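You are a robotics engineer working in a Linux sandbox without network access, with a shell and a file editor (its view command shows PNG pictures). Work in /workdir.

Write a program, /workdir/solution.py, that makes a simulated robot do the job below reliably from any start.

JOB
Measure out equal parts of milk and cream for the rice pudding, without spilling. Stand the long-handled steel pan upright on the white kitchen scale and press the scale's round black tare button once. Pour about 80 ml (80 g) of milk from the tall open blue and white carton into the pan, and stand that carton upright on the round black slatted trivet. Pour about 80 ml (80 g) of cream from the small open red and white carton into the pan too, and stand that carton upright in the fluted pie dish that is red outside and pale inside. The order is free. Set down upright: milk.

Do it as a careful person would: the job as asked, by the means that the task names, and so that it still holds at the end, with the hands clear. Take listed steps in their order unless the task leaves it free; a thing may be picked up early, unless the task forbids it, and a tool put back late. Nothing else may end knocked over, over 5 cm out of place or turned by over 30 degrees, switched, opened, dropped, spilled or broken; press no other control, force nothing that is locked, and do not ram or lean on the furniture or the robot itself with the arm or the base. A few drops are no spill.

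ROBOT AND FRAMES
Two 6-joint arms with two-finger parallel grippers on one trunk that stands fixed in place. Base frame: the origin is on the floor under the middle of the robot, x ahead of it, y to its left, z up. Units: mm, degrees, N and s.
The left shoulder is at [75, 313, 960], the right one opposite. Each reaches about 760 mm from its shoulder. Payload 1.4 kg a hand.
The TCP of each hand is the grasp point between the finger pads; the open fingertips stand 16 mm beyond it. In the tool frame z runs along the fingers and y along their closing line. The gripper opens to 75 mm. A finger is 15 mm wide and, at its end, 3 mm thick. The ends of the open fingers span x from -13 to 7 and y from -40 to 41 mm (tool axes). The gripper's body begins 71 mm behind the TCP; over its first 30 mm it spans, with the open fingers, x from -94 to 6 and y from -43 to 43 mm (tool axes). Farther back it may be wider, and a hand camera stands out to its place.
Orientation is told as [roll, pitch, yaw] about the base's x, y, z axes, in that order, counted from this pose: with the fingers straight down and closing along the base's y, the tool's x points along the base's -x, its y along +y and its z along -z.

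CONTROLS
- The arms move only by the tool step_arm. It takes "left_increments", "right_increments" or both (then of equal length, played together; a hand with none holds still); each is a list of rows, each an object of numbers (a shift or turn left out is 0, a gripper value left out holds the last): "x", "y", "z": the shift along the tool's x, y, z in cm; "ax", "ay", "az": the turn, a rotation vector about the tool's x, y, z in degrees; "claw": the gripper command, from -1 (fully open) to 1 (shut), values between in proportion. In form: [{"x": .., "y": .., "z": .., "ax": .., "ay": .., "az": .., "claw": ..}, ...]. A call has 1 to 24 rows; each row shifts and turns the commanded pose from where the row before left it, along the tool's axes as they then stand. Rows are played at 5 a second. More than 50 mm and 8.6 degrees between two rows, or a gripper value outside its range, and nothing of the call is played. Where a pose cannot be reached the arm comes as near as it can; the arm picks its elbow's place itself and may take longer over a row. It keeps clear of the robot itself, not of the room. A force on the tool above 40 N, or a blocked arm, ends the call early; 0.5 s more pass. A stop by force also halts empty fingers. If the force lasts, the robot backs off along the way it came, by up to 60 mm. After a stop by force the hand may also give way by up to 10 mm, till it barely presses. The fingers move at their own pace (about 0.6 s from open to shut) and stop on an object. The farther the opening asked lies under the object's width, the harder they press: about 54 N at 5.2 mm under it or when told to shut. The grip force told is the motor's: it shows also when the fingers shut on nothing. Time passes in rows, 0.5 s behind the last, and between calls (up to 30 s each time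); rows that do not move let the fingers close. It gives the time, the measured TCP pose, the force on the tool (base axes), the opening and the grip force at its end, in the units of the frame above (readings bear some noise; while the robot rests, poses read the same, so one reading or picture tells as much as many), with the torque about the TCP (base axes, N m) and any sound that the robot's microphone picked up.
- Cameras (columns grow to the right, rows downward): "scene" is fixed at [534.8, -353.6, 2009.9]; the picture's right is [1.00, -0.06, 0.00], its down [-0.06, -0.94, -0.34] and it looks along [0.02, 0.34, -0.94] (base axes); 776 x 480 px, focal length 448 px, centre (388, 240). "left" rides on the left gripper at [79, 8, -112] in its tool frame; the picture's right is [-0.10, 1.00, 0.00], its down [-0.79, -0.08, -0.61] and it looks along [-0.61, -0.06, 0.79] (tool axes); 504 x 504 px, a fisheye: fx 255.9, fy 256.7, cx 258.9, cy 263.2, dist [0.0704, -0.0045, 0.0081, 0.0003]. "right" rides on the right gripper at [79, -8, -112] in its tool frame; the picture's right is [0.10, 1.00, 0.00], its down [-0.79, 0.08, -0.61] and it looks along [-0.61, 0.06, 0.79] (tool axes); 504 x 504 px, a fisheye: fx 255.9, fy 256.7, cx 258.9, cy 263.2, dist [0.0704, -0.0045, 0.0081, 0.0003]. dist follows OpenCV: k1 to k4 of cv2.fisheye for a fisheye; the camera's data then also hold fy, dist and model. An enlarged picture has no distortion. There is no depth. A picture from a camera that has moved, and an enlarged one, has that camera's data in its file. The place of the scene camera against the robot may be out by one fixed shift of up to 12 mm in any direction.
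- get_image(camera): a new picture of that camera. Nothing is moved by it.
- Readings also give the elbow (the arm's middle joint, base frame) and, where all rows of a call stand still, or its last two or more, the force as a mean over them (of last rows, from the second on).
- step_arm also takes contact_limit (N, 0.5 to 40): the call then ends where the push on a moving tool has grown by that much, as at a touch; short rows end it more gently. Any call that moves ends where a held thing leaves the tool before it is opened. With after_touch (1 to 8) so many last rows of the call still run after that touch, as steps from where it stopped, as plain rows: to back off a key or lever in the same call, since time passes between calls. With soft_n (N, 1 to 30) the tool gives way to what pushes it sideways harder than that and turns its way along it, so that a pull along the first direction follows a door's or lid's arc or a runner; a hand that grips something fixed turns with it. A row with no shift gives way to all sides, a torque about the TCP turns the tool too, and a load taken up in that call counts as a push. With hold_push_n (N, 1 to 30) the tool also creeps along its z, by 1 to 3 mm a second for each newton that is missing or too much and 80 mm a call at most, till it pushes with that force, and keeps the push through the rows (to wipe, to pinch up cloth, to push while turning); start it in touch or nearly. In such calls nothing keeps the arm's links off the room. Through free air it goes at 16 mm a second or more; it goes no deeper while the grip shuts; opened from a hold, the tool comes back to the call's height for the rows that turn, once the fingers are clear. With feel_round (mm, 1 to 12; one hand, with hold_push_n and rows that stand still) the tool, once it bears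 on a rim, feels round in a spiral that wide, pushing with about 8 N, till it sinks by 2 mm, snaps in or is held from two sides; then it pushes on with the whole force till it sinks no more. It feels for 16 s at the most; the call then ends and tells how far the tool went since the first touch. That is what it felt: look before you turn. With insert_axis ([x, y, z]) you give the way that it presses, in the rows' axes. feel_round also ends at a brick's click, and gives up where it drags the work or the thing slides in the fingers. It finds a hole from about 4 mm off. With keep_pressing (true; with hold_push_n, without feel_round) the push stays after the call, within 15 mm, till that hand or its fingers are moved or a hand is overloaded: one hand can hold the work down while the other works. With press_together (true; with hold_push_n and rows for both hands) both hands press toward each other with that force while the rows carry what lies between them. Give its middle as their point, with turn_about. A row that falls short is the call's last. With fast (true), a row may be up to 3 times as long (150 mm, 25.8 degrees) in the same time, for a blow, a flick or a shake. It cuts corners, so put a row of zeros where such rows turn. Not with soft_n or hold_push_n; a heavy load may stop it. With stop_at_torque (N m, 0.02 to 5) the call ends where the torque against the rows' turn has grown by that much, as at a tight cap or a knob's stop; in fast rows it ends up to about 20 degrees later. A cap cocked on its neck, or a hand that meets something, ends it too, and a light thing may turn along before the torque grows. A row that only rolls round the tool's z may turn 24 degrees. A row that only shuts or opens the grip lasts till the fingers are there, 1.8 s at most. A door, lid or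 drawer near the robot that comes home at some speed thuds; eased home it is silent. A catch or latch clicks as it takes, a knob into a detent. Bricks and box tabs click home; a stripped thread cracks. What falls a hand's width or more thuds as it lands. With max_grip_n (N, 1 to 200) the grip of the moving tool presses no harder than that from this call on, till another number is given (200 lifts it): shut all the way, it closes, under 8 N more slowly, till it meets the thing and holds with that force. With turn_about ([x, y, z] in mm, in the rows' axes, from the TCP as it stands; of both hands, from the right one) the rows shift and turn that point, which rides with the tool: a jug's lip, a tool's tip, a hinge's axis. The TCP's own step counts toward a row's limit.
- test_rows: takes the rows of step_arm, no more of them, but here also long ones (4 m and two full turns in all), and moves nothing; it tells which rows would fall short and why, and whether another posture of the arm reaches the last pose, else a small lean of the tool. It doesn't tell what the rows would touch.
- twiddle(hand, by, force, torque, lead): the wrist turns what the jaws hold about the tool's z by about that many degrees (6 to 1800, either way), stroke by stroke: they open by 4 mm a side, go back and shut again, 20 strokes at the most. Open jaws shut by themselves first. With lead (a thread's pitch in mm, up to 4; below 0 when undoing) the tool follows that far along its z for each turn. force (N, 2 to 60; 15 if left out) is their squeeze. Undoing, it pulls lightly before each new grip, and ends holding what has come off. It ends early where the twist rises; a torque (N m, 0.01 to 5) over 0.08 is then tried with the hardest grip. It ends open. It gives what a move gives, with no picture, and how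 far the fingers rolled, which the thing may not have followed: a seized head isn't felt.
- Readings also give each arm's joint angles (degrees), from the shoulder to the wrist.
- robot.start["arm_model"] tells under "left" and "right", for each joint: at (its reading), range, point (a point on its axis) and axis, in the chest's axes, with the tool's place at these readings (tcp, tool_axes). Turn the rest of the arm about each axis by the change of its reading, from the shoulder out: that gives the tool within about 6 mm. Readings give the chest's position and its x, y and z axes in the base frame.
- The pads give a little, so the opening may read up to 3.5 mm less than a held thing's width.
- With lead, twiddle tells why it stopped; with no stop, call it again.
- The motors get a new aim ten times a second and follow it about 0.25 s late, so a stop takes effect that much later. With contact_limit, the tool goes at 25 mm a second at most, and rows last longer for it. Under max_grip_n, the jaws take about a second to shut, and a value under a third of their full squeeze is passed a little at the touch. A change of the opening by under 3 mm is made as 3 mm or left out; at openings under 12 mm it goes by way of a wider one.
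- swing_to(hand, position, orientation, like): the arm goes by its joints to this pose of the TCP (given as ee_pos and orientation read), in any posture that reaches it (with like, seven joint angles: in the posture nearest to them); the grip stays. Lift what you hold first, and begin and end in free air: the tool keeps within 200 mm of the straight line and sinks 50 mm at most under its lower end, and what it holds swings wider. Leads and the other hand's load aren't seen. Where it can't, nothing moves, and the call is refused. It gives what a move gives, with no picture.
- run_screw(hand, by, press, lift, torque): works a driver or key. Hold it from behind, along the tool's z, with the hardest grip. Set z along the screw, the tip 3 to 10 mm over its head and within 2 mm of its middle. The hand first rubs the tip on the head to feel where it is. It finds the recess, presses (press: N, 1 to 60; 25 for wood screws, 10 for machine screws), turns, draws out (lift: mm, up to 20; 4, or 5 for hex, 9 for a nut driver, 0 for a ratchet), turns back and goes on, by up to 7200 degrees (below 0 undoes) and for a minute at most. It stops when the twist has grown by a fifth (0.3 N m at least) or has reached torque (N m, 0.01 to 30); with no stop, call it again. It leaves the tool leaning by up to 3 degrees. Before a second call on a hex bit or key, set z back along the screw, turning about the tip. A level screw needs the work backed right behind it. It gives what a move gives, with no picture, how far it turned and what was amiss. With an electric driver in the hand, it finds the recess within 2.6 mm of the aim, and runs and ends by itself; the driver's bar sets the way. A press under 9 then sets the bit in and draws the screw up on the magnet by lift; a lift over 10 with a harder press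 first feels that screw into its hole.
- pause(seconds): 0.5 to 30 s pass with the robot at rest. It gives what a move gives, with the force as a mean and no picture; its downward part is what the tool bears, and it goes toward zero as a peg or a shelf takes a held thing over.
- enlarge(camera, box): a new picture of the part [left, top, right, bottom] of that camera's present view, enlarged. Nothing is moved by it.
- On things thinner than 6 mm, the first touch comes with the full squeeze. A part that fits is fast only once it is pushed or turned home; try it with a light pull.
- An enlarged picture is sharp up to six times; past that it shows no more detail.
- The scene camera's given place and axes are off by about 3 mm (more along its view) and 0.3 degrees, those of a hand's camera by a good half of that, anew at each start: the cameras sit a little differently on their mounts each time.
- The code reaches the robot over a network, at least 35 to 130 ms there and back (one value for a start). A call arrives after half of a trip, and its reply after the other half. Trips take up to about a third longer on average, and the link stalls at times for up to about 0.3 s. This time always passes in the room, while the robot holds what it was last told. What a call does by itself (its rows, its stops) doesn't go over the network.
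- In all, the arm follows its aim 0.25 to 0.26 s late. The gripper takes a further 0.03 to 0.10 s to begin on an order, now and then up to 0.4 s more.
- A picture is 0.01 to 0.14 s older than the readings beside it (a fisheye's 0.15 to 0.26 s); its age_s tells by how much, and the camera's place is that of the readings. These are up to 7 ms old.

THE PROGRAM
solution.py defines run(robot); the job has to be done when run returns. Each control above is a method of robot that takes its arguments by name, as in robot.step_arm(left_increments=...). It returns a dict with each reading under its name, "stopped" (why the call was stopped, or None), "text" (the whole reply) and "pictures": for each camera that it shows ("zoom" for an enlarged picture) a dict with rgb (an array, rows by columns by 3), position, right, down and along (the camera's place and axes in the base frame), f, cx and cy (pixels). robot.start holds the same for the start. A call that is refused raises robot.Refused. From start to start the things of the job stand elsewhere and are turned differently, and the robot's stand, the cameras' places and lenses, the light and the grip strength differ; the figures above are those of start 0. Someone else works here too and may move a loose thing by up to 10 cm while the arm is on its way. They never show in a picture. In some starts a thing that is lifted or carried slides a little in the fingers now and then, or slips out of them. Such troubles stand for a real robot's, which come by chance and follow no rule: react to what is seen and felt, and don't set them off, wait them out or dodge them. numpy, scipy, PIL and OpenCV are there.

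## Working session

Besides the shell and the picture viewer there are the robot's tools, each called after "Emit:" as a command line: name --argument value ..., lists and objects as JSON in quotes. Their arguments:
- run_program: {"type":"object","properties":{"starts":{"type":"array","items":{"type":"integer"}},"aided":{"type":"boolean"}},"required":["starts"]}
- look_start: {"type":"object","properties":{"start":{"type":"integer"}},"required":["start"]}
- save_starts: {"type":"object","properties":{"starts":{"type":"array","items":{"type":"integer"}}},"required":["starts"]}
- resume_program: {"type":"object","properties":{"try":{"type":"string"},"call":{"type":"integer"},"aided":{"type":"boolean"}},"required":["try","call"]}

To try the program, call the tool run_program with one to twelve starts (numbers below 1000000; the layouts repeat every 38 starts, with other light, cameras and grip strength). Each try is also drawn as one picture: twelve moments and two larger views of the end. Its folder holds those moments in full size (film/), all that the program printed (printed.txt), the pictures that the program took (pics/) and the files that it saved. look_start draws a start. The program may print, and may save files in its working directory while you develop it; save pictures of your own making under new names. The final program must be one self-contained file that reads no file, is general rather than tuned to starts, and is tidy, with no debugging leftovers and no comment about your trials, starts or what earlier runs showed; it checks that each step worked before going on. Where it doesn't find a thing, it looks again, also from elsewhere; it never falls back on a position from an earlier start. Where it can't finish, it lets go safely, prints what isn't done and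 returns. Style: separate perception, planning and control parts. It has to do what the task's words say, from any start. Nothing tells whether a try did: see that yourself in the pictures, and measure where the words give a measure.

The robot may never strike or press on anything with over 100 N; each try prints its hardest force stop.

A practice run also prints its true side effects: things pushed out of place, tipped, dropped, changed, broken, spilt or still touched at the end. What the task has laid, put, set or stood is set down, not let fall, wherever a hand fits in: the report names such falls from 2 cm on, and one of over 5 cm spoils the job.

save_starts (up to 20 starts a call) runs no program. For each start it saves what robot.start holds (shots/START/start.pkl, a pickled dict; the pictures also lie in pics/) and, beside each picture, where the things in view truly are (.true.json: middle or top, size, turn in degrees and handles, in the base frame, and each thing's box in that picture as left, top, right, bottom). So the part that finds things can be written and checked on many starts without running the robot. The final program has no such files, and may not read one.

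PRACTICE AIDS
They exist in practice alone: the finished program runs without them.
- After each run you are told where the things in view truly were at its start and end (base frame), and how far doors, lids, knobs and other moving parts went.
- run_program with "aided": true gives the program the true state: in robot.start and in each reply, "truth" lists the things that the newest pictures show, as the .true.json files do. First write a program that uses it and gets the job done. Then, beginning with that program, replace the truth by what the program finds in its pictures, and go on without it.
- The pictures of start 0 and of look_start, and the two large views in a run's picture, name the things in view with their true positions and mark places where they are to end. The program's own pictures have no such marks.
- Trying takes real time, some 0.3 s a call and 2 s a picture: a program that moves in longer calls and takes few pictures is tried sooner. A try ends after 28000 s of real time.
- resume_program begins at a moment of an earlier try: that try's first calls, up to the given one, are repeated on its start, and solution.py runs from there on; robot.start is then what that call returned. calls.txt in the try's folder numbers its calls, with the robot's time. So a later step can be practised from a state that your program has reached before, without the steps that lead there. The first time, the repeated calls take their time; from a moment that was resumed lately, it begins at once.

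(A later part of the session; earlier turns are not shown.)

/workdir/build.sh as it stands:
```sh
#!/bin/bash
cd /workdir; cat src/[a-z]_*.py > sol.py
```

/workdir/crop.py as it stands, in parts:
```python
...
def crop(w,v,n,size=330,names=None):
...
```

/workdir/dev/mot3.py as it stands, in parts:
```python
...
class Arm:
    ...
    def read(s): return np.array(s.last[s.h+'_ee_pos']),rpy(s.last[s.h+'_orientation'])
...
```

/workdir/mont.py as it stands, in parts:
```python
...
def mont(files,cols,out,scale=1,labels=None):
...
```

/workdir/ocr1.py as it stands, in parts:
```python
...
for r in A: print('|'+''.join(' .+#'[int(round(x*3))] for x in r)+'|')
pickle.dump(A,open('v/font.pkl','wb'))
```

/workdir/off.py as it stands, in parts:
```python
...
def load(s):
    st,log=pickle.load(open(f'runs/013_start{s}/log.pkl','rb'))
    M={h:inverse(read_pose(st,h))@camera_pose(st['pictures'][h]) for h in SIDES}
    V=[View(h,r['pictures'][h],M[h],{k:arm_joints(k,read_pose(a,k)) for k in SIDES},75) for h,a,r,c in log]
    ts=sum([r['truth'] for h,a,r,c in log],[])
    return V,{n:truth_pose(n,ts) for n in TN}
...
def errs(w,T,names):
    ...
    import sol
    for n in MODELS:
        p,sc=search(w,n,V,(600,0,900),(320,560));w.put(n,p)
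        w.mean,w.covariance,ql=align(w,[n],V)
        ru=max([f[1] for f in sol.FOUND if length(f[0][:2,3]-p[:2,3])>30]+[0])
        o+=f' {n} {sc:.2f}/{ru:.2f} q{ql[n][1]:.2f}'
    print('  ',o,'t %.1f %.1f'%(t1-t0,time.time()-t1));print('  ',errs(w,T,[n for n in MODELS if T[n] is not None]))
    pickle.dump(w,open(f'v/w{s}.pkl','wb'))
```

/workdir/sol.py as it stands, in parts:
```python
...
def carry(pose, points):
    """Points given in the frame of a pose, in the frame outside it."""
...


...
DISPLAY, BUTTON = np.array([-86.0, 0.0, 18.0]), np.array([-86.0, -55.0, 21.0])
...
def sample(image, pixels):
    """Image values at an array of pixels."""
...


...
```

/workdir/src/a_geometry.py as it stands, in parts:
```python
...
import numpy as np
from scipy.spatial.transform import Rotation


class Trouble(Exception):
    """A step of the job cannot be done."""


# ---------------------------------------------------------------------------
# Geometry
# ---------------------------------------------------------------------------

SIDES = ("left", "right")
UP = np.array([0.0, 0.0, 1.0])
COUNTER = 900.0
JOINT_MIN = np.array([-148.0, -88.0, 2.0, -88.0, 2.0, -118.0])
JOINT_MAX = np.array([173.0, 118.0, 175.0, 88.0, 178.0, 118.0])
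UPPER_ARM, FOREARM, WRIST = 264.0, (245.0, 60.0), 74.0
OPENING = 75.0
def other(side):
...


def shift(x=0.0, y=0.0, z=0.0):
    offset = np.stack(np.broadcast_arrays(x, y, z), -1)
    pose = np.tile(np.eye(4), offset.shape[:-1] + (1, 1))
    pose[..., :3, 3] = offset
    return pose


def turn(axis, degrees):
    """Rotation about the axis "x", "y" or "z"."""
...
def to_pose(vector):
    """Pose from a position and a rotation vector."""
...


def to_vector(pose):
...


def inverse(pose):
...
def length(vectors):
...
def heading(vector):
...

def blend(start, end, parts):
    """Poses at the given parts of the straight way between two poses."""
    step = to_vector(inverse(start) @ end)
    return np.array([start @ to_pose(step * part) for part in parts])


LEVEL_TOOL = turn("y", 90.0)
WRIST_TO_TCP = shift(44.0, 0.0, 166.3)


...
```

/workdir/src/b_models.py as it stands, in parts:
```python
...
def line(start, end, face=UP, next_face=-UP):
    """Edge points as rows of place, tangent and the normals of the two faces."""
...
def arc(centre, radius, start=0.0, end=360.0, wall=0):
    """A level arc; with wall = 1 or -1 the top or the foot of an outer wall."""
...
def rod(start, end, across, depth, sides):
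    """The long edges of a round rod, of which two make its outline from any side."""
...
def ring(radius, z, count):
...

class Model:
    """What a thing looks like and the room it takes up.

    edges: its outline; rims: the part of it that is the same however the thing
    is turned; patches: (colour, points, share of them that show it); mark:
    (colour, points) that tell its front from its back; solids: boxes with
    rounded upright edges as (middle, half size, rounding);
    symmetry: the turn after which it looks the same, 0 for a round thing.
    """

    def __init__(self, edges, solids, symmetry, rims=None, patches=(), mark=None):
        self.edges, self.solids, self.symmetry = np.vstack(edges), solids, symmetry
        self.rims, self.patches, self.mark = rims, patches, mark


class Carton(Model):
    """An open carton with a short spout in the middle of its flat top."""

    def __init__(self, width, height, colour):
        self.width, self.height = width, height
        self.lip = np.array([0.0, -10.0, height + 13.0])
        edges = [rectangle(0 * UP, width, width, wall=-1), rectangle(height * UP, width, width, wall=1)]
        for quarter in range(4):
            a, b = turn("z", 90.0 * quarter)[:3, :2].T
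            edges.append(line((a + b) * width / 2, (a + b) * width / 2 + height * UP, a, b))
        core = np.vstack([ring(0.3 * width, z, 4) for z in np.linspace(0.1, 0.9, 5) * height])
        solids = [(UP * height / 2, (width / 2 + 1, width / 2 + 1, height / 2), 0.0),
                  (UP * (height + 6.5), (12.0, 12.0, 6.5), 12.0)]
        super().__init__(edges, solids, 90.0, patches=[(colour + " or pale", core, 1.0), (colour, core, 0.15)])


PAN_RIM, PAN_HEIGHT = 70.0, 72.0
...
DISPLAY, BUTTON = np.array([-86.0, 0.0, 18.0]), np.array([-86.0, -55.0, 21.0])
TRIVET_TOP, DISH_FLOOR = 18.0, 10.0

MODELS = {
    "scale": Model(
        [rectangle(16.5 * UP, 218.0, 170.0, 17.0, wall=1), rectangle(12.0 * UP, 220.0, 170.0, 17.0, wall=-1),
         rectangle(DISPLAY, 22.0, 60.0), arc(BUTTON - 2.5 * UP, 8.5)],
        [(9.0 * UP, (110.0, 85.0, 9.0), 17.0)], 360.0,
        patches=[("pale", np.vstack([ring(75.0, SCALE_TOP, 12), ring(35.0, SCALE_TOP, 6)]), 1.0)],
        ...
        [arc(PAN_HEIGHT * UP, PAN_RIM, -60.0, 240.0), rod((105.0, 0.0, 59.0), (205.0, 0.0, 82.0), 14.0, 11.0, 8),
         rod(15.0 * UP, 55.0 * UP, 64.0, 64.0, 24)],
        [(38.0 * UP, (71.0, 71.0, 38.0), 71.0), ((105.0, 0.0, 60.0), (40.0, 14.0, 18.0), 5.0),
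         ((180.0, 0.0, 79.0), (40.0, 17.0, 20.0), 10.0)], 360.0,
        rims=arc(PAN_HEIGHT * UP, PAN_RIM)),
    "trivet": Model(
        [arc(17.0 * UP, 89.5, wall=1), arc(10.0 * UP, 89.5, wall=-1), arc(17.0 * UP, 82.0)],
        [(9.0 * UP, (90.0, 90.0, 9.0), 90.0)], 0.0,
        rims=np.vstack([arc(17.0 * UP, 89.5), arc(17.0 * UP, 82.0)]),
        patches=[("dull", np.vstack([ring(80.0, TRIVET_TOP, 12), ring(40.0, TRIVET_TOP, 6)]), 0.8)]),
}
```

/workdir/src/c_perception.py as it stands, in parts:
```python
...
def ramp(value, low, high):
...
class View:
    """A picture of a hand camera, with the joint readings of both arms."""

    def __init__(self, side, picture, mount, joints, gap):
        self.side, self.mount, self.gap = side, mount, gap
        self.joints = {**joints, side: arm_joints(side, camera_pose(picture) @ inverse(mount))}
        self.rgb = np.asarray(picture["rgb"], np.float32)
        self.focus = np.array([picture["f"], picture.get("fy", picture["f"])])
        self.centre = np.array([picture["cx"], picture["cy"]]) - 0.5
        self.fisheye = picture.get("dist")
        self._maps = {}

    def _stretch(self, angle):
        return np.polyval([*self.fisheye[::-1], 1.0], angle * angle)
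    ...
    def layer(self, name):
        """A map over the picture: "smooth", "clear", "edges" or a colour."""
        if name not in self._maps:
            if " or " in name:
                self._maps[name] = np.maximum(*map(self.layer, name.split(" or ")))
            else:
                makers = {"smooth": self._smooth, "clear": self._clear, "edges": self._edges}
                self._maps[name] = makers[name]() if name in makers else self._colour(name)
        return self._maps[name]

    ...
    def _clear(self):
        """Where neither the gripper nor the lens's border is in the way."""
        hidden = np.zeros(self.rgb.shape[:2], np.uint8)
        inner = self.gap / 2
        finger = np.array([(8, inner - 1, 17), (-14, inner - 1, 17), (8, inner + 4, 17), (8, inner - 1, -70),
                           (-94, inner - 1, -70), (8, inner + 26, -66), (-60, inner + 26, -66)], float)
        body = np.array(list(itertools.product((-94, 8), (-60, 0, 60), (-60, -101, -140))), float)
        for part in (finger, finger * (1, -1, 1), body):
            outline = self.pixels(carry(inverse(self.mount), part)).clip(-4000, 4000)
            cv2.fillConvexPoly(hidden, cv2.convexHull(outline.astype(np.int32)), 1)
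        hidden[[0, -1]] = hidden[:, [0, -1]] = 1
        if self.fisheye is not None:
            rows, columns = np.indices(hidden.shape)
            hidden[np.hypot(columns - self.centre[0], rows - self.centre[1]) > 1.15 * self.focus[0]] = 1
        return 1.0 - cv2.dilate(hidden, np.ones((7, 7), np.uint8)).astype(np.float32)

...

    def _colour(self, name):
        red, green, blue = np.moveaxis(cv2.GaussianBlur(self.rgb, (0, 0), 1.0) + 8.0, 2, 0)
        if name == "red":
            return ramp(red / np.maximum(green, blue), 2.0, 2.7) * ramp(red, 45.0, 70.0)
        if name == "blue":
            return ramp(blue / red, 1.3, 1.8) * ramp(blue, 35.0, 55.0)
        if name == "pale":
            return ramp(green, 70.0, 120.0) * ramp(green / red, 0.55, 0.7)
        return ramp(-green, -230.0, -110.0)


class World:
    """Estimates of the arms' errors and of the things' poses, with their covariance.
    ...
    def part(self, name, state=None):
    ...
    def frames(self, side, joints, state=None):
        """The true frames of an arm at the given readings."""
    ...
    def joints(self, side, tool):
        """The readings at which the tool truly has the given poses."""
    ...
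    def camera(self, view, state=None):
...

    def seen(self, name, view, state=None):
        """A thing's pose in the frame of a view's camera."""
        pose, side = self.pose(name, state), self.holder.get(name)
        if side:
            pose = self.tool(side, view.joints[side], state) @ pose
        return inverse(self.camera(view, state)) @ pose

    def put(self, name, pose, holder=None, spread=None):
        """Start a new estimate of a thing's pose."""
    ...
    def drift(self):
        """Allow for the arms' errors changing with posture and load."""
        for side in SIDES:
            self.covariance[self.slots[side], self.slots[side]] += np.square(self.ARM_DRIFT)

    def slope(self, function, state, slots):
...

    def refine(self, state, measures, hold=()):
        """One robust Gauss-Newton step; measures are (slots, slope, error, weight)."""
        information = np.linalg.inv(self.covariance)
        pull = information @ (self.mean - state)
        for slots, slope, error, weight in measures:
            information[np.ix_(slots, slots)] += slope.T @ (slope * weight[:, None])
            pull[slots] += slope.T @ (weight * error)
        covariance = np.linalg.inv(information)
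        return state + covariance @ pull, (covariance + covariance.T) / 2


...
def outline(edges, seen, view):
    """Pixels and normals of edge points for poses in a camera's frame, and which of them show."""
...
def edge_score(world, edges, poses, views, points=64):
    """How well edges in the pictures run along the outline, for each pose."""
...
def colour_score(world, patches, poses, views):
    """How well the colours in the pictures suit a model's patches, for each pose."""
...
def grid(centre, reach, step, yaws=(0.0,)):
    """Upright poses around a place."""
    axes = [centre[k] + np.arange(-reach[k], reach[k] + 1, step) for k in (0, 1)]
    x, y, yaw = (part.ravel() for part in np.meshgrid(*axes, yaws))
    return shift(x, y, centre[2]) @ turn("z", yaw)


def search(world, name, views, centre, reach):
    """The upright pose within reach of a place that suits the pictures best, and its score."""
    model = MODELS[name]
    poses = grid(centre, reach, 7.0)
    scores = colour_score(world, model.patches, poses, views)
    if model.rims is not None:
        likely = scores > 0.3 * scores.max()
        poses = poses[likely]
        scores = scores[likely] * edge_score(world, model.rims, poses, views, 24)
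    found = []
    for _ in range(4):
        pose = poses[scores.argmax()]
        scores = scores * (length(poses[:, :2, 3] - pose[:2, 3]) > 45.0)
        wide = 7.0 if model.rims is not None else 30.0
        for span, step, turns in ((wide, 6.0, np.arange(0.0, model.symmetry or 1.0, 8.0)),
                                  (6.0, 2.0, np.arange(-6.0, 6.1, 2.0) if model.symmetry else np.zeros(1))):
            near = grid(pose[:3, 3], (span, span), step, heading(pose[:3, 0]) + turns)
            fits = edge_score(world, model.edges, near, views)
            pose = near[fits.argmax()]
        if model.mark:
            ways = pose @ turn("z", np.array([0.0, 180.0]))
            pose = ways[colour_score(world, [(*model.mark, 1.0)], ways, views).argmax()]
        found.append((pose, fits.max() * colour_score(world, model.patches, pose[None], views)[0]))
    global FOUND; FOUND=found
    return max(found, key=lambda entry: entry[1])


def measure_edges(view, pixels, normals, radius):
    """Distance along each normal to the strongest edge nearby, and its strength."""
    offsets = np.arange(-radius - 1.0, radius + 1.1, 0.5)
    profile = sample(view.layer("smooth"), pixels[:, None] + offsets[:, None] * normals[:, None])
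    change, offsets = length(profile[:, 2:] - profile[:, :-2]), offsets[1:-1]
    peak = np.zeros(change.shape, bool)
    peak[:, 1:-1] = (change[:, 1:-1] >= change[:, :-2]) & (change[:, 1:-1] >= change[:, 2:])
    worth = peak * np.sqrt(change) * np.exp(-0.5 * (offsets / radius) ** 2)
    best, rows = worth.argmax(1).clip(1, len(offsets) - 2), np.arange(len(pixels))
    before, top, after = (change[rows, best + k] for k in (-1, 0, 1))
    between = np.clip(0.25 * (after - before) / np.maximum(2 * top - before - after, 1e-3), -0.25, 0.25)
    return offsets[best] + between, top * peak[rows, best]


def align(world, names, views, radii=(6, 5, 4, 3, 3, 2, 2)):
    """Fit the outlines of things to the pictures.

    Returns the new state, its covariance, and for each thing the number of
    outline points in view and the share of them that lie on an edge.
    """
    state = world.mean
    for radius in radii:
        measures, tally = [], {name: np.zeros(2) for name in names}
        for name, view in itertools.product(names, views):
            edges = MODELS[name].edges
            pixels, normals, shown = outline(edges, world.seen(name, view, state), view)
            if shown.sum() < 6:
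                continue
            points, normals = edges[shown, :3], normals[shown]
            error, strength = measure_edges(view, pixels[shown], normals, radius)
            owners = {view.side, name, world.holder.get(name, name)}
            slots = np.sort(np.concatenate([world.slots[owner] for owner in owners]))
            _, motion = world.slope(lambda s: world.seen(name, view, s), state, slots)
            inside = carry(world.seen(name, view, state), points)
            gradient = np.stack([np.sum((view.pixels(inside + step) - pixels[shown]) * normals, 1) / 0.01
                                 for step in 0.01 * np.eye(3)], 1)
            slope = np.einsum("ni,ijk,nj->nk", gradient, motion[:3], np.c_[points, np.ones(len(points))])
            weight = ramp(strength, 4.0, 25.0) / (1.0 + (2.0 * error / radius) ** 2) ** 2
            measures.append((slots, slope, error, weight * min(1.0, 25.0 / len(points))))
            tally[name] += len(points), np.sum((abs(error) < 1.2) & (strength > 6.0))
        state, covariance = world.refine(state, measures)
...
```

```bash
cd /workdir && python - <<'E'
import pickle
A=pickle.load(open('v/font.pkl','rb'))
rows=[''.join(' .+#'[int(round(x*3))] for x in r) for r in A]
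txt='\n'.join('    "%s",'%r for r in rows)
open('src/d_display.py','w').write('''

# The figures 0 to 9 and the "g" of the scale's display, in cells of FONT_CELL mm.
FONT = (
'''+txt+'''
)
FONT_CELL, FONT_ZOOM = 1.22, 3
GLYPHS = np.split(cv2.resize(np.float32([[" .+#".index(cell) for cell in row] for row in FONT]), None,
                             fx=FONT_ZOOM, fy=FONT_ZOOM), 10 * FONT_ZOOM * np.arange(1, 11), axis=1)


def display_ink(world, view, size):
    """The display seen square on at the font's scale, as the share of light that the ink takes."""
    down, right = (np.mgrid[:28 * FONT_ZOOM, :60 * FONT_ZOOM] / FONT_ZOOM - [[[14]], [[30]]]) * FONT_CELL * size
    points = DISPLAY - np.dstack([down, right, 0 * down])
    grey = sample(cv2.GaussianBlur(view.rgb.mean(2), (0, 0), 1.0), view.pixels(carry(world.seen("scale", view), points)))
    return 1.0 - grey / (cv2.morphologyEx(grey, cv2.MORPH_CLOSE, np.ones((4 * FONT_ZOOM + 1,) * 2)) + 1.0)


def read_display(world, view):
    """The grams that the display shows and how clearly (up to 1); None if it is not legible."""
    readings = []
    for count, size in ((1, 1.0), (2, 1.0), (3, 0.915)):
        ink = display_ink(world, view, size)
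        fits = [cv2.matchTemplate(ink, glyph, cv2.TM_CCOEFF_NORMED)[FONT_ZOOM:9 * FONT_ZOOM] for glyph in GLYPHS]
        columns = (22.5 - 5 * count) * FONT_ZOOM + np.arange(-3.5 * FONT_ZOOM, 3.6 * FONT_ZOOM)
        slots = [np.array([fit[:, (columns + 10 * k * FONT_ZOOM).astype(int)] for fit in fits[:10]])
                 for k in range(count)]
        unit = fits[10][:, (columns + (10 * count + 5) * FONT_ZOOM).astype(int)]
        total = unit + sum(slot.max(0) for slot in slots)
        row, column = np.unravel_index(total.argmax(), total.shape)
        figures = [slot[:, row, column] for slot in slots]
        value = int("".join(str(figure.argmax()) for figure in figures))
        clarity = min(unit[row, column], *(figure.max() for figure in figures))
        if clarity > 0.66 and len(str(value)) == count:
            left = int(columns[column])
            dash = ink[row + 9 * FONT_ZOOM:row + 10 * FONT_ZOOM, left - 4 * FONT_ZOOM:left - FONT_ZOOM]
            negative = count < 3 and dash.min(1).max() > 0.5 * np.percentile(ink, 97)
            readings.append((total.max() - 0.66 * count, -value if negative else value, clarity))
    return max(readings)[1:] if readings else (None, 0.0)
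''')
E
./build.sh; cat > ocr2.py <<'E'
from off import *
import sol
S=pickle.load(open('v/strips.pkl','rb'));vals=[0]*28+[3,5,7,9,18,27,34,38,44,48,55,59,64,68,72,75,79,81,86,88,91,93,97,98,100,101,103,112,112]
class V:
    def __init__(s,im,off): s.rgb=im[...,::-1].astype('float32');s.off=off
    def pixels(s,p): return np.stack([290+s.off[0]-(p[...,1]-DISPLAY[1])*8,140+s.off[1]-(p[...,0]-DISPLAY[0])*8],-1)
class W:
    def seen(s,n,v): return np.eye(4)
rng=np.random.default_rng(0);t=time.time()
for noise in (0,25):
  o=[]
  for s,v in list(zip(S,vals))[25:]:
    s=cv2.GaussianBlur(s,(0,0),4) if noise else s
    r=read_display(W(),V((s+rng.normal(0,noise,s.shape)).clip(0,255),rng.uniform(-20,20,2)));o.append('%s%s:%.2f'%('' if r[0]==v else f'!{v}!',*r))
  print(*o)
print((time.time()-t)/64)
E
python ocr2.py
```

```text
0:0.92 0:0.93 0:0.92 3:0.91 5:0.92 7:0.93 9:0.94 18:0.92 27:0.91 34:0.89 38:0.89 44:0.90 48:0.93 55:0.90 59:0.91 64:0.91 68:0.90 72:0.89 75:0.86 79:0.86 81:0.84 86:0.83 88:0.85 91:0.86 93:0.87 97:0.81 98:0.86 100:0.84 101:0.80 103:0.79 112:0.85 112:0.86
0:0.95 0:0.95 0:0.95 3:0.94 5:0.95 7:0.94 9:0.95 18:0.93 27:0.91 34:0.92 38:0.90 44:0.91 48:0.92 55:0.90 59:0.92 64:0.94 68:0.91 72:0.88 75:0.83 79:0.85 81:0.84 86:0.81 88:0.88 91:0.86 93:0.87 97:0.83 98:0.84 100:0.84 101:0.81 103:0.79 112:0.85 112:0.86
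0.02457072213292122
```

```bash
cd /workdir && python - <<'E'
import re
p='src/a_geometry.py';s=open(p).read()
s=s.replace('''from scipy.spatial.transform import Rotation
''','''from scipy.sparse.csgraph import dijkstra
from scipy.spatial import ConvexHull
from scipy.spatial.distance import cdist
from scipy.spatial.transform import Rotation
''')
s=s.replace('''    """A step of the job cannot be done."""
''','''    """A step of the job cannot be done."""


class Setback(Trouble):
    """A step has gone wrong in a way that another try may put right."""
''')
s=s.replace('''JOINT_MIN = np.array([-148.0, -88.0, 2.0, -88.0, 2.0, -118.0])
JOINT_MAX = np.array([173.0, 118.0, 175.0, 88.0, 178.0, 118.0])
''','')
s=s.replace('''def shift(x=0.0''','''def table(*axes):
    """All combinations of the given values, as one array for each."""
    return [part.ravel() for part in np.meshgrid(*axes, indexing="ij")]


def shift(x=0.0''')
s=s.replace('''def blend(start, end, parts):
    """Poses at the given parts of the straight way between two poses."""
    step = to_vector(inverse(start) @ end)
    return np.array([start @ to_pose(step * part) for part in parts])


LEVEL_TOOL = turn("y", 90.0)
WRIST_TO_TCP = shift(44.0, 0.0, 166.3)
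''','''def between(start, end, parts):
    return start + np.multiply.outer(parts, end - start)


LEVEL_TOOL = turn("y", 90.0)
WRIST_TO_TCP = shift(44.0, 0.0, 166.3)
LENS, FINGERTIP = np.array([79.0, 0.0, -112.0]), np.array([4.0, 0.0, 16.0])


def hand_pose(x=0.0, y=0.0, z=0.0, yaw=0.0, dip=0.0, roll=0.0):
    """The tool at a place, heading for yaw and pointing down by dip."""
    return shift(x, y, z) @ turn("z", yaw) @ turn("y", dip) @ turn("x", roll) @ LEVEL_TOOL


def hand_state(tool):
    """The six values from which hand_pose makes a tool pose."""
    attitude = Rotation.from_matrix((tool @ LEVEL_TOOL.T)[:3, :3])
    return np.r_[tool[:3, 3], attitude.as_euler("ZYX", degrees=True)]
''')
s+='''

FINGER_BALLS = 32


def hand_balls(gap):
    """Balls as rows of middle and radius that cover the gripper, its fingers first."""
    finger = []
    for z, count in ((12.0, 2), (0.0, 3), (-14.0, 3), (-30.0, 4), (-50.0, 4)):
        radius = 5.6 - 0.1 * z
        finger += [(x, gap / 2 + radius - 1, z, radius) for x in np.linspace(7 - radius, z - 28 + radius, count)]
    body = [(x, y, -85.0, 18.0) for x in (-78.0, -44.0, -10.0) for y in (-28.0, 0.0, 28.0)]
    rest = [(-44, 0, -122, 35), (-44, 0, -166, 42), (10, 0, -120, 16), (45, 0, -120, 14), (79, 0, -120, 21)]
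    return np.vstack([finger, np.multiply(finger, (1, -1, 1, 1)), body, rest])


def place_balls(pose, balls):
    middles = carry(pose, balls[:, :3])
    return np.concatenate([middles, np.broadcast_to(balls[:, 3:], middles.shape[:-1] + (1,))], -1)


def arm_balls(frames, gap):
    """Balls that cover an arm with the given frames, from the fingers to the elbow."""
    _, elbow, forearm, _, tool = frames
    links = np.array([(x, 0, FOREARM[1], 36) for x in (200, 160, 120, 80, 40)] + [(0, 0, 10, 55)], float)
    return np.concatenate([place_balls(tool, hand_balls(gap)),
                           place_balls(forearm, np.array([(0.0, 0, 0, 45), (WRIST, 0, 25, 42)])),
                           place_balls(elbow, links)], -2)


def ball_distance(points, balls):
    """Distance from points to the nearest of some balls."""
    return (cdist(points.reshape(-1, 3), balls[:, :3]) - balls[:, 3]).min(1).reshape(points.shape[:-1])
'''
open(p,'w').write(s)

p='src/b_models.py';s=open(p).read()
s=s.replace('''class Model:
''','''def walls(middle, half, rounding):
    """Points on the upright walls of a box with rounded upright edges."""
    half = np.array(half)
    points = np.transpose(table(*[np.linspace(-size, size, int(size / 20.0) + 2) for size in half]))
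    points = points[(abs(points[:, :2]) == half[:2]).any(1)]
    core = points[:, :2].clip(rounding - half[:2], half[:2] - rounding)
    out = points[:, :2] - core
    return np.c_[core + out * rounding / (length(out)[:, None] + 1e-9), points[:, 2]] + middle


class Model:
''')
s=s.replace('''        self.rims, self.patches, self.mark = rims, patches, mark
''','''        self.rims, self.patches, self.mark = rims, patches, mark
        self.skin = np.vstack([walls(*solid) for solid in solids])

    def distance(self, pose, points):
        """Distance from points to the thing at a pose, below zero inside it."""
        inside, nearest = carry(inverse(pose), points.reshape(-1, 3)), np.inf
        for middle, half, rounding in self.solids:
            x, y, z = (abs(inside - middle) - half + (rounding, rounding, 0.0)).T
            flat = np.hypot(x.clip(0), y.clip(0)) + np.maximum(x, y).clip(max=0) - rounding
            nearest = np.minimum(nearest, np.hypot(flat.clip(0), z.clip(0)) + np.maximum(flat, z).clip(max=0))
        return nearest.reshape(points.shape[:-1])
''')
s=s.replace('''        self.lip = np.array([0.0, -10.0, height + 13.0])
''','''        self.lip = np.array([10.0, 0.0, height + 13.0])
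''')
s=s.replace('''arc(17.0 * UP, 82.0)],
        [(9.0 * UP, (90.0, 90.0, 9.0), 90.0)], 0.0,''','''arc(17.0 * UP, 82.0), *SLATS],
        [(9.0 * UP, (90.0, 90.0, 9.0), 90.0)], 180.0,''')
s=s.replace('''TRIVET_TOP, DISH_FLOOR = 18.0, 10.0
''','''TRIVET_TOP, DISH_FLOOR = 18.0, 10.0
SLATS = [line((x, -np.sqrt(78.0 ** 2 - x * x), 17.0), (x, np.sqrt(78.0 ** 2 - x * x), 17.0))[::2]
         for x in np.add.outer(20.4 * np.arange(-3, 4), (-4.0, 4.0)).ravel()]
''')
open(p,'w').write(s)

p='src/c_perception.py';s=open(p).read()
s=s.replace('''with the joint readings of both arms."""

    def __init__(self, side, picture, mount, joints, gap):
        self.side, self.mount, self.gap = side, mount, gap
''','''with the joint readings and openings of both arms."""

    def __init__(self, side, picture, mount, joints, gaps):
        self.side, self.mount, self.gaps = side, mount, gaps
''').replace('inner = self.gap / 2','inner = self.gaps[self.side] / 2')
s=s.replace('''    def seen(self, name, view, state=None):
        """A thing's pose in the frame of a view's camera."""
        pose, side = self.pose(name, state), self.holder.get(name)
        if side:
            pose = self.tool(side, view.joints[side], state) @ pose
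        return inverse(self.camera(view, state)) @ pose
''','''    def placed(self, name, view, state=None):
        """A thing's pose in the base frame at the time of a view."""
        pose, side = self.pose(name, state), self.holder.get(name)
        return self.tool(side, view.joints[side], state) @ pose if side else pose

    def seen(self, name, view, state=None):
        """A thing's pose in the frame of a view's camera."""
        return inverse(self.camera(view, state)) @ self.placed(name, view, state)

    def resting(self):
        return [name for name in self.anchor if name not in self.holder]

    def copy(self):
        twin = World()
        twin.adopt(self)
        return twin

    def adopt(self, twin):
        self.mean, self.covariance = twin.mean.copy(), twin.covariance.copy()
        self.anchor, self.holder = dict(twin.anchor), dict(twin.holder)
''')
s=s.replace('''        """Allow for the arms' errors changing with posture and load."""
        for side in SIDES:
            self.covariance[self.slots[side], self.slots[side]] += np.square(self.ARM_DRIFT)
''','''        """Allow for the arms' errors changing with posture and load, and for things shifting."""
        for name, slot in self.slots.items():
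            spread = self.ARM_DRIFT if name in SIDES else self.GRIPPED if name in self.holder else self.RESTING
            self.covariance[slot, slot] += np.square(spread) * (1.0 if name in SIDES else 0.05)
''')
s=s.replace('def refine(self, state, measures, hold=()):','def refine(self, state, measures):')
s=s.replace('''    axes = [centre[k] + np.arange(-reach[k], reach[k] + 1, step) for k in (0, 1)]
    x, y, yaw = (part.ravel() for part in np.meshgrid(*axes, yaws))
''','''    x, y, yaw = table(*[centre[k] + np.arange(-reach[k], reach[k] + 1, step) for k in (0, 1)], yaws)
''')
a=s.index('def search(');b=s.index('def measure_edges')
s=s[:a]+'''def search(world, name, views, centre, reach):
    """Upright poses within reach of a place that suit the pictures, the best first."""
    model = MODELS[name]
    poses = grid(centre, reach, 7.0)
    for rival in set(world.resting()) - {name}:
        inside = MODELS[rival].distance(world.pose(rival), poses[:, :3, 3] + 9.0 * UP) < 0
        poses = poses[~inside | (centre[2] > COUNTER + 5.0) | inside.all()]
    scores = colour_score(world, model.patches, poses, views)
    if model.rims is not None:
        likely = scores >= 0.3 * scores.max()
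        poses = poses[likely]
        scores = scores[likely] * edge_score(world, model.rims, poses, views, 24)
    found = []
    for _ in range(4):
        pose = poses[scores.argmax()]
        scores = scores * (length(poses[:, :2, 3] - pose[:2, 3]) > 45.0)
        wide = 6.0 if model.rims is not None else 30.0
        for span, step, turns in ((wide, 6.0, np.arange(0.0, model.symmetry or 1.0, 8.0)),
                                  (6.0, 2.0, np.arange(-6.0, 6.1, 2.0) if model.symmetry else np.zeros(1))):
            near = grid(pose[:3, 3], (span, span), step, heading(pose[:3, 0]) + turns)
            fits = edge_score(world, model.edges, near, views)
            pose = near[fits.argmax()]
        if model.mark:
            ways = pose @ turn("z", np.array([0.0, 180.0]))
            pose = ways[colour_score(world, [(*model.mark, 1.0)], ways, views).argmax()]
        found.append((fits.max() * colour_score(world, model.patches, pose[None], views)[0], pose))
    found.sort(key=lambda entry: -entry[0])
    return [pose for score, pose in found if score >= 0.6 * found[0][0]]


def search_grip(world, name, views):
    """The pose in the tool's frame to which a held thing has most likely slid."""
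    side, held = world.holder[name], world.pose(name)
    tool = world.tool(side, views[0].joints[side])
    for step in (4.0, 1.3):
        x, z, pitch = table(*[step * np.arange(-6, 7)] * 3)
        poses = shift(x, 0.0, z) @ turn("y", 0.8 * pitch) @ held
        fits = edge_score(world, MODELS[name].edges, tool @ poses, views)
        held = poses[(fits * (1.0 - 0.003 * length(np.c_[x, z, pitch]))).argmax()]
    return held


def in_sight(world, name, view):
    """Which of a thing's edge points are hidden neither by another thing nor by the other arm."""
    points, far = carry(world.placed(name, view), MODELS[name].edges[::3, :3]), other(view.side)
    rays = between(points, world.camera(view)[:3, 3], np.linspace(0.01, 0.9, 30))
    gaps = ball_distance(rays, arm_balls(world.frames(far, view.joints[far]), view.gaps[far]))
    for rival in set(world.anchor) - {name}:
        gaps = np.minimum(gaps, MODELS[rival].distance(world.placed(rival, view), rays))
    return np.repeat(gaps.min(0) > 0.0, 3)[:len(MODELS[name].edges)]


'''+s[b:]
a=s.index('def align(')
s=s[:a]+'''def align(world, name, views):
    """Fit a thing's outline to the pictures.

    Returns the world so corrected, the number of outline points in view and
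    the share of them that lie on an edge.
    """
    fitted, edges = world.copy(), MODELS[name].edges
    sights = [in_sight(world, name, view) for view in views]
    for radius in (7, 5, 4, 3, 3, 2, 2):
        measures, count, hits = [], 0, 0
        for view, sight in zip(views, sights):
            pixels, normals, shown = outline(edges, fitted.seen(name, view), view)
            shown &= sight
            if shown.sum() < 6:
                continue
            points, normals = edges[shown, :3], normals[shown]
            error, strength = measure_edges(view, pixels[shown], normals, radius)
            owners = {view.side, name, world.holder.get(name, name)}
            slots = np.sort(np.concatenate([world.slots[owner] for owner in owners]))
            seen, motion = world.slope(lambda state: world.seen(name, view, state), fitted.mean, slots)
            gradient = np.stack([np.sum((view.pixels(carry(seen, points) + step) - pixels[shown]) * normals, 1)
                                 for step in 0.01 * np.eye(3)], 1) / 0.01
            slope = np.einsum("ni,ijk,nj->nk", gradient, motion[:3], np.c_[points, np.ones(len(points))])
            weight = ramp(strength, 4.0, 25.0) / (1.0 + (2.0 * error / radius) ** 2) ** 2
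            measures.append((slots, slope, error, weight * min(1.0, 25.0 / len(points))))
            count, hits = count + len(points), hits + np.sum((abs(error) < 1.2) & (strength > 6.0))
        fitted.mean, fitted.covariance = world.refine(fitted.mean, measures)
    return fitted, count, hits / max(count, 1)


FEW_POINTS, GOOD_FIT, FAIR_FIT = 25, 0.62, 0.5


def best_fit(world, name, views, poses):
    """The best of the fits that begin at the given poses, and its share of matched points."""
    fits = []
    for pose in poses:
        trial = world.copy()
        trial.put(name, pose, world.holder.get(name))
        fitted, count, share = align(trial, name, views)
        fits.append((fitted, share * min(1.0, count / (2.0 * FEW_POINTS))))
    return max(fits, key=lambda fit: fit[1])


def detect(world, name, views):
    """Look for a thing all over the counter; tells whether it is found."""
    fitted, share = best_fit(world, name, views, search(world, name, views, (600.0, 0.0, COUNTER), (320.0, 560.0)))
    if share > FAIR_FIT:
        world.adopt(fitted)
    return share > FAIR_FIT


def track(world, name, views):
    """Follow a known thing, which may have been moved or have slid; tells whether it is seen."""
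    fitted, count, share = align(world, name, views)
    if count < FEW_POINTS:
        return False
    if share < GOOD_FIT:
        poses = ([search_grip(world, name, views)] if name in world.holder
                 else search(world, name, views, world.pose(name)[:3, 3], (126.0, 126.0)))
        moved, new_share = best_fit(world, name, views, poses)
        if new_share > max(share + 0.12, FAIR_FIT):
            fitted, share = moved, new_share
    if share > FAIR_FIT:
        world.adopt(fitted)
    return share > FAIR_FIT
'''
open(p,'w').write(s)

s=open('off.py').read()
s=s.replace("for k in SIDES},75)","for k in SIDES},dict(left=75,right=75))")
s=s[:s.index("    o=''\n    import sol")]+'''    o=''
    for n in MODELS:
        P=search(w,n,V,(600,0,900),(320,560));f=[best_fit(w,n,V,[p]) for p in P];o+=f' {n} '+'/'.join('%.2f'%x[1] for x in f)
        w.adopt(max(f,key=lambda x:x[1])[0])
    print('  ',o,'t %.1f %.1f'%(t1-t0,time.time()-t1));print('  ',errs(w,T,[n for n in MODELS if T[n] is not None]))
    pickle.dump(w,open(f'v/w{s}.pkl','wb'))
'''
open('off.py','w').write(s)
E
./build.sh; export OMP_NUM_THREADS=1; (python off.py 0 4 7 17 > v/o1.txt 2>&1 &  python off.py 25 27 29 36 > v/o2.txt 2>&1; wait); cat v/o1.txt v/o2.txt
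```

```text
0 inl 0.66
    scale 0.88/0.88 dish 0.92 milk 0.73/0.73 cream 0.85/0.85 pan 0.62 trivet 0.60/0.30/0.24 t 2.6 14.3
   frame [-10.37  -4.51] -0.7 | scale -0.5,-0.0,-0.0d dish -0.0,-0.1 milk 0.5,-0.3,0.3d cream 0.6,0.2,0.1d pan -3.8,-0.1,-3.6d trivet 3.2,0.3,-73.0d
4 inl 0.69
    scale 0.92/0.32/0.33/0.43 dish 0.93 milk 0.83/0.83/0.83 cream 0.87 pan 0.72 trivet 0.67 t 2.4 14.3
   frame [-3.12 -2.22] -0.5 | scale -1.0,-0.3,0.0d dish 0.6,-0.3 milk -0.8,0.1,-0.7d cream 0.3,-1.5,1.1d pan -2.4,0.2,-3.4d trivet 3.3,1.9,86.3d
7 inl 0.72
    scale 0.73/0.32 dish 0.90 milk 0.83/0.83/0.83 cream 0.78 pan 0.80 trivet 0.71/0.20/0.18/0.47 t 2.5 15.6
   frame [-3.72 -0.01] -0.4 | scale -1.4,0.2,0.1d dish 0.5,1.2 milk -0.5,0.1,-1.0d cream 0.1,-1.0,-1.3d pan -1.9,-0.5,-1.7d trivet 3.3,-0.1,80.0d
17 inl 0.72
    scale 0.90/0.90 dish 0.98 milk 0.89/0.89 cream 0.78 pan 0.80 trivet 0.70/0.30 t 2.7 14.3
   frame [-11.23   7.51] 0.3 | scale -0.5,-0.3,0.1d dish -0.7,0.6 milk 0.1,-0.2,-0.8d cream 0.3,-1.2,2.2d pan 0.0,-0.4,-2.1d trivet 0.8,1.5,-86.8d
25 inl 0.75
    scale 0.90/0.47/0.46 dish 0.95 milk 0.85/0.85/0.85 cream 0.89 pan 0.80 trivet 0.72/0.15 t 2.8 14.2
   frame [-6.99  2.45] -0.3 | scale -1.1,-0.5,0.2d dish -0.6,-0.9 milk -0.4,0.3,1.0d cream 1.4,-2.5,-0.7d pan -2.2,-0.4,-3.2d trivet 3.0,4.0,86.1d
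27 inl 0.70
    scale 0.94/0.95 dish 0.91 milk 0.82/0.82 cream 0.85 pan 0.69/0.44 trivet 0.59 t 2.5 13.0
   frame [-7.2  -0.59] -0.4 | scale -0.9,-0.1,-0.0d dish 0.4,-0.8 milk 0.6,0.6,-0.1d cream 0.3,-1.2,0.7d pan -0.8,1.1,-2.3d trivet 0.4,0.3,84.3d
29 inl 0.72
    scale 0.92 dish 0.95 milk 0.88/0.88/0.88 cream 0.87/0.87 pan 0.69 trivet 0.69/0.64 t 2.5 14.3
   frame [9.55 0.7 ] -0.2 | scale -1.0,-0.1,0.0d dish -0.3,0.7 milk 0.0,-0.1,0.2d cream 0.6,-0.8,0.8d pan -0.2,-0.3,-13.2d trivet 0.9,0.7,84.2d
36 inl 0.68
    scale 0.94/0.94 dish 0.93 milk 0.87/0.87/0.75 cream 0.83/0.52 pan 0.74 trivet 0.66/0.27 t 2.6 14.9
   frame [-0.8   3.91] 0.2 | scale -0.8,0.2,-0.1d dish -0.2,0.2 milk -0.4,-0.5,0.0d cream 0.6,-1.0,-0.8d pan -1.5,-0.1,-2.2d trivet 2.2,1.2,-84.6d
```

```bash
cd /workdir && cat > crop2.py <<'E'
from crop import *
ims=[]
for s,n,ids in (('0','trivet',[6,4,8,12]),('7','trivet',[6,4,8,12]),('29','pan',[6,4,0,8]),('0','pan',[6,4,0,8])):
    V,T=load(s);w=pickle.load(open(f'v/w{s}.pkl','rb'))
    for i in ids:
        im=crop(w,V[i],n,300);ims.append(im if im is not None else np.zeros((300,300,3),'uint8'))
mont(ims,4,'v/a.png')
E
python crop2.py
```

```text
(no output)
```

View /workdir/v/a.png

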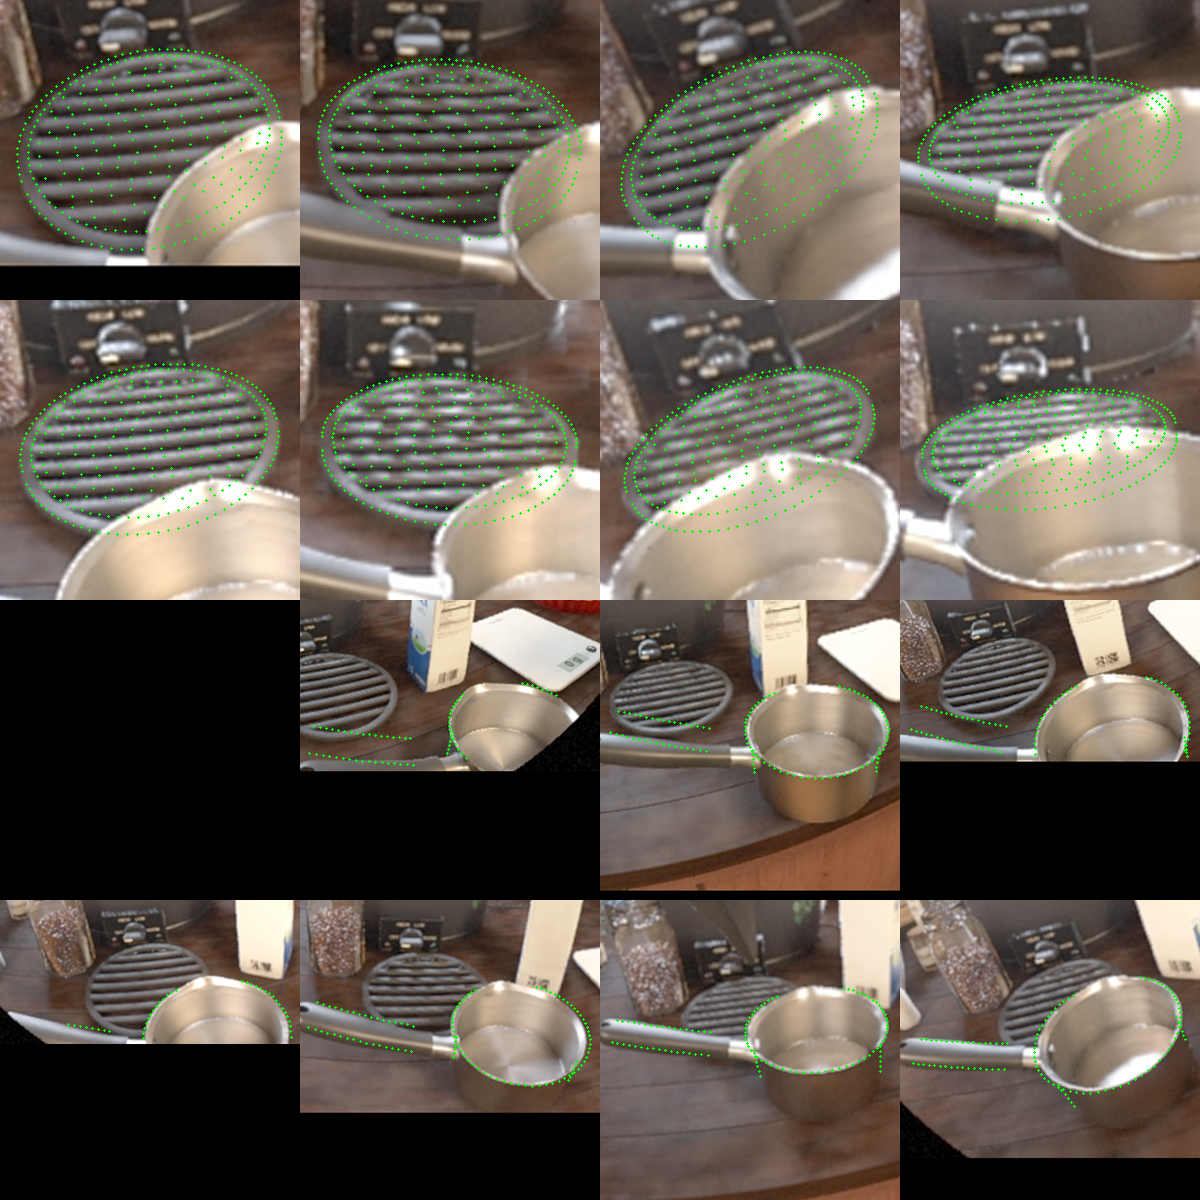

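```bash
cd /workdir && python - <<'E'
p='src/b_models.py';s=open(p).read()
s=s.replace('''arc(17.0 * UP, 82.0), *SLATS],
        [(9.0 * UP, (90.0, 90.0, 9.0), 90.0)], 180.0,''','''arc(17.0 * UP, 82.0)],
        [(9.0 * UP, (90.0, 90.0, 9.0), 90.0)], 0.0,''')
a=s.index('SLATS =');b=s.index('\nMODELS')
s=s[:a]+s[b:]
s=s.replace('''         rod(15.0 * UP, 55.0 * UP, 64.0, 64.0, 24)],''','''         rod((78.0, 0.0, 54.0), (103.0, 0.0, 58.5), 11.5, 8.5, 8), rod(15.0 * UP, 55.0 * UP, 64.0, 64.0, 24)],''')
s=s.replace('''        rims=arc(PAN_HEIGHT * UP, PAN_RIM)),''','''        rims=arc(PAN_HEIGHT * UP, PAN_RIM), mark=("pale", ring(5.0, 57.0, 6) + (88.0, 0.0, 0.0))),''')
open(p,'w').write(s)
p='src/c_perception.py';s=open(p).read()
s=s.replace('''            fits = edge_score(world, model.edges, near, views)
            pose = near[fits.argmax()]
        if model.mark:
            ways = pose @ turn("z", np.array([0.0, 180.0]))
            pose = ways[colour_score(world, [(*model.mark, 1.0)], ways, views).argmax()]
''','''            fits = edge_score(world, model.edges, near, views, 64 if model.rims is None else 200)
            marks = colour_score(world, [(*model.mark, 1.0)], near, views) if model.mark else 0.0
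            pose = near[(fits * (1.0 + 0.3 * marks)).argmax()]
''')
open(p,'w').write(s)
E
./build.sh; export OMP_NUM_THREADS=1; (python off.py 0 4 7 17 > v/o1.txt 2>&1 &  python off.py 25 27 29 36 > v/o2.txt 2>&1; wait); cat v/o1.txt v/o2.txt
```

```text
0 inl 0.66
    scale 0.88/0.88 dish 0.92 milk 0.73/0.73 cream 0.85/0.85 pan 0.60 trivet 0.52/0.26/0.16/0.28 t 2.6 17.5
   frame [-10.68  -3.58] -0.6 | scale -0.6,-0.1,-0.0d dish -0.0,-0.1 milk 0.4,-0.3,0.3d cream 0.6,0.2,0.1d pan -3.9,-0.2,-3.6d trivet 3.5,0.5
4 inl 0.69
    scale 0.92/0.41/0.42/0.42 dish 0.93 milk 0.83/0.83/0.83 cream 0.87 pan 0.71 trivet 0.69/0.28 t 2.5 17.6
   frame [-3.47 -2.33] -0.3 | scale -0.5,-0.2,-0.2d dish 0.2,-0.7 milk 0.2,0.1,-0.9d cream 0.2,-1.0,0.9d pan -0.9,0.6,-3.6d trivet 0.8,1.2
7 inl 0.72
    scale 0.73 dish 0.91 milk 0.83/0.83/0.83 cream 0.78 pan 0.79 trivet 0.22/0.15/0.67/0.47 t 2.8 17.8
   frame [-4.36  0.03] -0.3 | scale -1.2,0.1,-0.0d dish 0.3,1.0 milk -0.1,0.1,-1.1d cream 0.0,-0.9,-1.5d pan -1.2,-0.3,-1.8d trivet 2.1,0.1
17 inl 0.72
    scale 0.90/0.90 dish 0.98 milk 0.89/0.89/0.89 cream 0.77 pan 0.78 trivet 0.69/0.44/0.29/0.23 t 2.5 18.2
   frame [-12.51   6.6 ] 0.3 | scale -0.4,-0.1,0.1d dish -0.7,0.8 milk 0.2,0.0,-0.8d cream 0.3,-0.9,2.3d pan 0.4,-0.1,-1.8d trivet 0.2,0.4
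25 inl 0.75
    scale 0.76/0.47/0.46 dish 0.96 milk 0.86/0.83/0.83 cream 0.89/0.89 pan 0.77 trivet 0.69/0.35/0.18 t 2.7 18.5
   frame [-6.54  1.49] -0.3 | scale -0.5,0.3,-179.9d dish -1.0,-0.3 milk 0.1,0.8,0.9d cream 1.5,-1.5,-0.8d pan -1.7,0.4,-3.5d trivet 1.5,0.3
27 inl 0.70
    scale 0.94/0.95 dish 0.91 milk 0.82/0.82 cream 0.85 pan 0.68 trivet 0.56/0.25/0.22 t 2.6 16.1
   frame [-7.2  -0.58] -0.4 | scale -0.9,-0.2,-0.0d dish 0.4,-0.9 milk 0.7,0.6,-0.1d cream 0.3,-1.1,0.7d pan -0.7,1.1,-1.8d trivet 0.2,0.4
29 inl 0.72
    scale 0.92 dish 0.95 milk 0.88/0.88/0.88 cream 0.87/0.87 pan 0.73 trivet 0.62/0.51/0.26 t 2.7 16.9
   frame [9.56 0.5 ] -0.3 | scale -1.2,-0.1,0.1d dish -0.2,0.8 milk -0.3,0.0,0.3d cream 0.6,-1.0,0.9d pan -0.6,-0.3,-1.5d trivet 1.6,0.6
36 inl 0.68
    scale 0.94/0.94 dish 0.93 milk 0.87/0.87/0.75 cream 0.83/0.52 pan 0.73 trivet 0.65/0.25/0.50/0.51 t 2.6 18.3
   frame [-0.81  3.57] 0.3 | scale -0.6,0.3,-0.1d dish -0.3,0.2 milk 0.1,-0.4,-0.0d cream 0.7,-0.6,-0.8d pan -1.1,0.1,-2.2d trivet 1.2,0.4
```

```bash
cd /workdir && python - <<'E'
p='src/b_models.py';s=open(p).read()
s=s.replace('''        patches=[("dull", np.vstack([ring(80.0, TRIVET_TOP, 12), ring(40.0, TRIVET_TOP, 6)]), 0.8)]),''','''        patches=[("dull", np.vstack([ring(80.0, TRIVET_TOP, 12), ring(40.0, TRIVET_TOP, 6)]), 0.8),
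                 ("striped", np.vstack([ring(65.0, TRIVET_TOP, 12), ring(30.0, TRIVET_TOP, 6)]), 0.7)]),''')
open(p,'w').write(s)
p='src/c_perception.py';s=open(p).read()
s=s.replace('''            pose = near[(fits * (1.0 + 0.3 * marks)).argmax()]
''','''            pose = near[(fits * (1.0 + 0.3 * marks)).argmax()]
        if model.mark and model.rims is None:
            ways = pose @ turn("z", np.array([0.0, 180.0]))
            pose = ways[colour_score(world, [(*model.mark, 1.0)], ways, views).argmax()]
''')
s=s.replace('''"smooth", "clear", "edges" or a colour."""''','''"smooth", "clear", "edges", "striped" or a colour."""''')
s=s.replace('''"edges": self._edges}''','''"edges": self._edges, "striped": self._striped}''')
s=s.replace('''    def _colour(self, name):''','''    def _striped(self):
        return ramp(length(cv2.GaussianBlur(self.layer("edges"), (0, 0), 2.0)), 0.1, 0.3)

    def _colour(self, name):''')
open(p,'w').write(s)
E
./build.sh; export OMP_NUM_THREADS=1; (python off.py 0 4 7 17 > v/o1.txt 2>&1 &  python off.py 25 27 29 36 > v/o2.txt 2>&1; wait); cat v/o1.txt v/o2.txt | grep -v inl | cut -c1-200
```

```text
    scale 0.88/0.88 dish 0.92 milk 0.73/0.73 cream 0.85/0.85 pan 0.60 trivet 0.52 t 2.8 17.5
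   frame [-10.68  -3.58] -0.6 | scale -0.6,-0.1,-0.0d dish -0.0,-0.1 milk 0.4,-0.3,0.3d cream 0.6,0.2,0.1d pan -3.9,-0.2,-3.6d trivet 3.5,0.5
    scale 0.92/0.33/0.42/0.42 dish 0.93 milk 0.83/0.83/0.83 cream 0.87 pan 0.71 trivet 0.69 t 2.9 20.3
   frame [-3.47 -2.33] -0.3 | scale -0.5,-0.2,-0.2d dish 0.2,-0.7 milk 0.2,0.1,-0.9d cream 0.2,-1.0,0.9d pan -0.9,0.6,-3.6d trivet 0.8,1.2
    scale 0.73 dish 0.91 milk 0.83/0.83/0.83 cream 0.78 pan 0.79 trivet 0.67/0.47/0.28/0.34 t 3.0 20.9
   frame [-4.52  0.05] -0.3 | scale -1.2,0.1,-0.0d dish 0.3,1.0 milk -0.0,0.1,-1.1d cream 0.0,-0.9,-1.5d pan -1.2,-0.3,-1.8d trivet 2.0,0.1
    scale 0.90/0.90 dish 0.98 milk 0.89/0.89/0.89 cream 0.77 pan 0.78 trivet 0.69 t 3.2 18.5
   frame [-12.51   6.6 ] 0.3 | scale -0.4,-0.1,0.1d dish -0.7,0.8 milk 0.2,0.0,-0.8d cream 0.3,-0.9,2.3d pan 0.4,-0.1,-1.8d trivet 0.2,0.4
    scale 0.76/0.47/0.46 dish 0.96 milk 0.86/0.83/0.83 cream 0.89/0.89 pan 0.77 trivet 0.69/0.55 t 2.9 18.9
   frame [-6.54  1.49] -0.3 | scale -0.5,0.3,-179.9d dish -1.0,-0.3 milk 0.1,0.8,0.9d cream 1.5,-1.5,-0.8d pan -1.7,0.4,-3.5d trivet 1.5,0.3
    scale 0.94/0.95 dish 0.91 milk 0.82/0.82 cream 0.85 pan 0.68 trivet 0.56 t 2.8 17.0
   frame [-7.2  -0.58] -0.4 | scale -0.9,-0.2,-0.0d dish 0.4,-0.9 milk 0.7,0.6,-0.1d cream 0.3,-1.1,0.7d pan -0.7,1.1,-1.8d trivet 0.2,0.4
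    scale 0.92 dish 0.95 milk 0.88/0.88/0.88 cream 0.87/0.87 pan 0.73 trivet 0.62/0.51 t 2.9 18.2
   frame [9.56 0.5 ] -0.3 | scale -1.2,-0.1,0.1d dish -0.2,0.8 milk -0.3,0.0,0.3d cream 0.6,-1.0,0.9d pan -0.6,-0.3,-1.5d trivet 1.6,0.6
    scale 0.94/0.94 dish 0.93 milk 0.87/0.87/0.75 cream 0.83/0.52 pan 0.73 trivet 0.65/0.62/0.50 t 2.9 19.2
   frame [-0.81  3.57] 0.3 | scale -0.6,0.3,-0.1d dish -0.3,0.2 milk 0.1,-0.4,-0.0d cream 0.7,-0.6,-0.8d pan -1.1,0.1,-2.2d trivet 1.2,0.4
```

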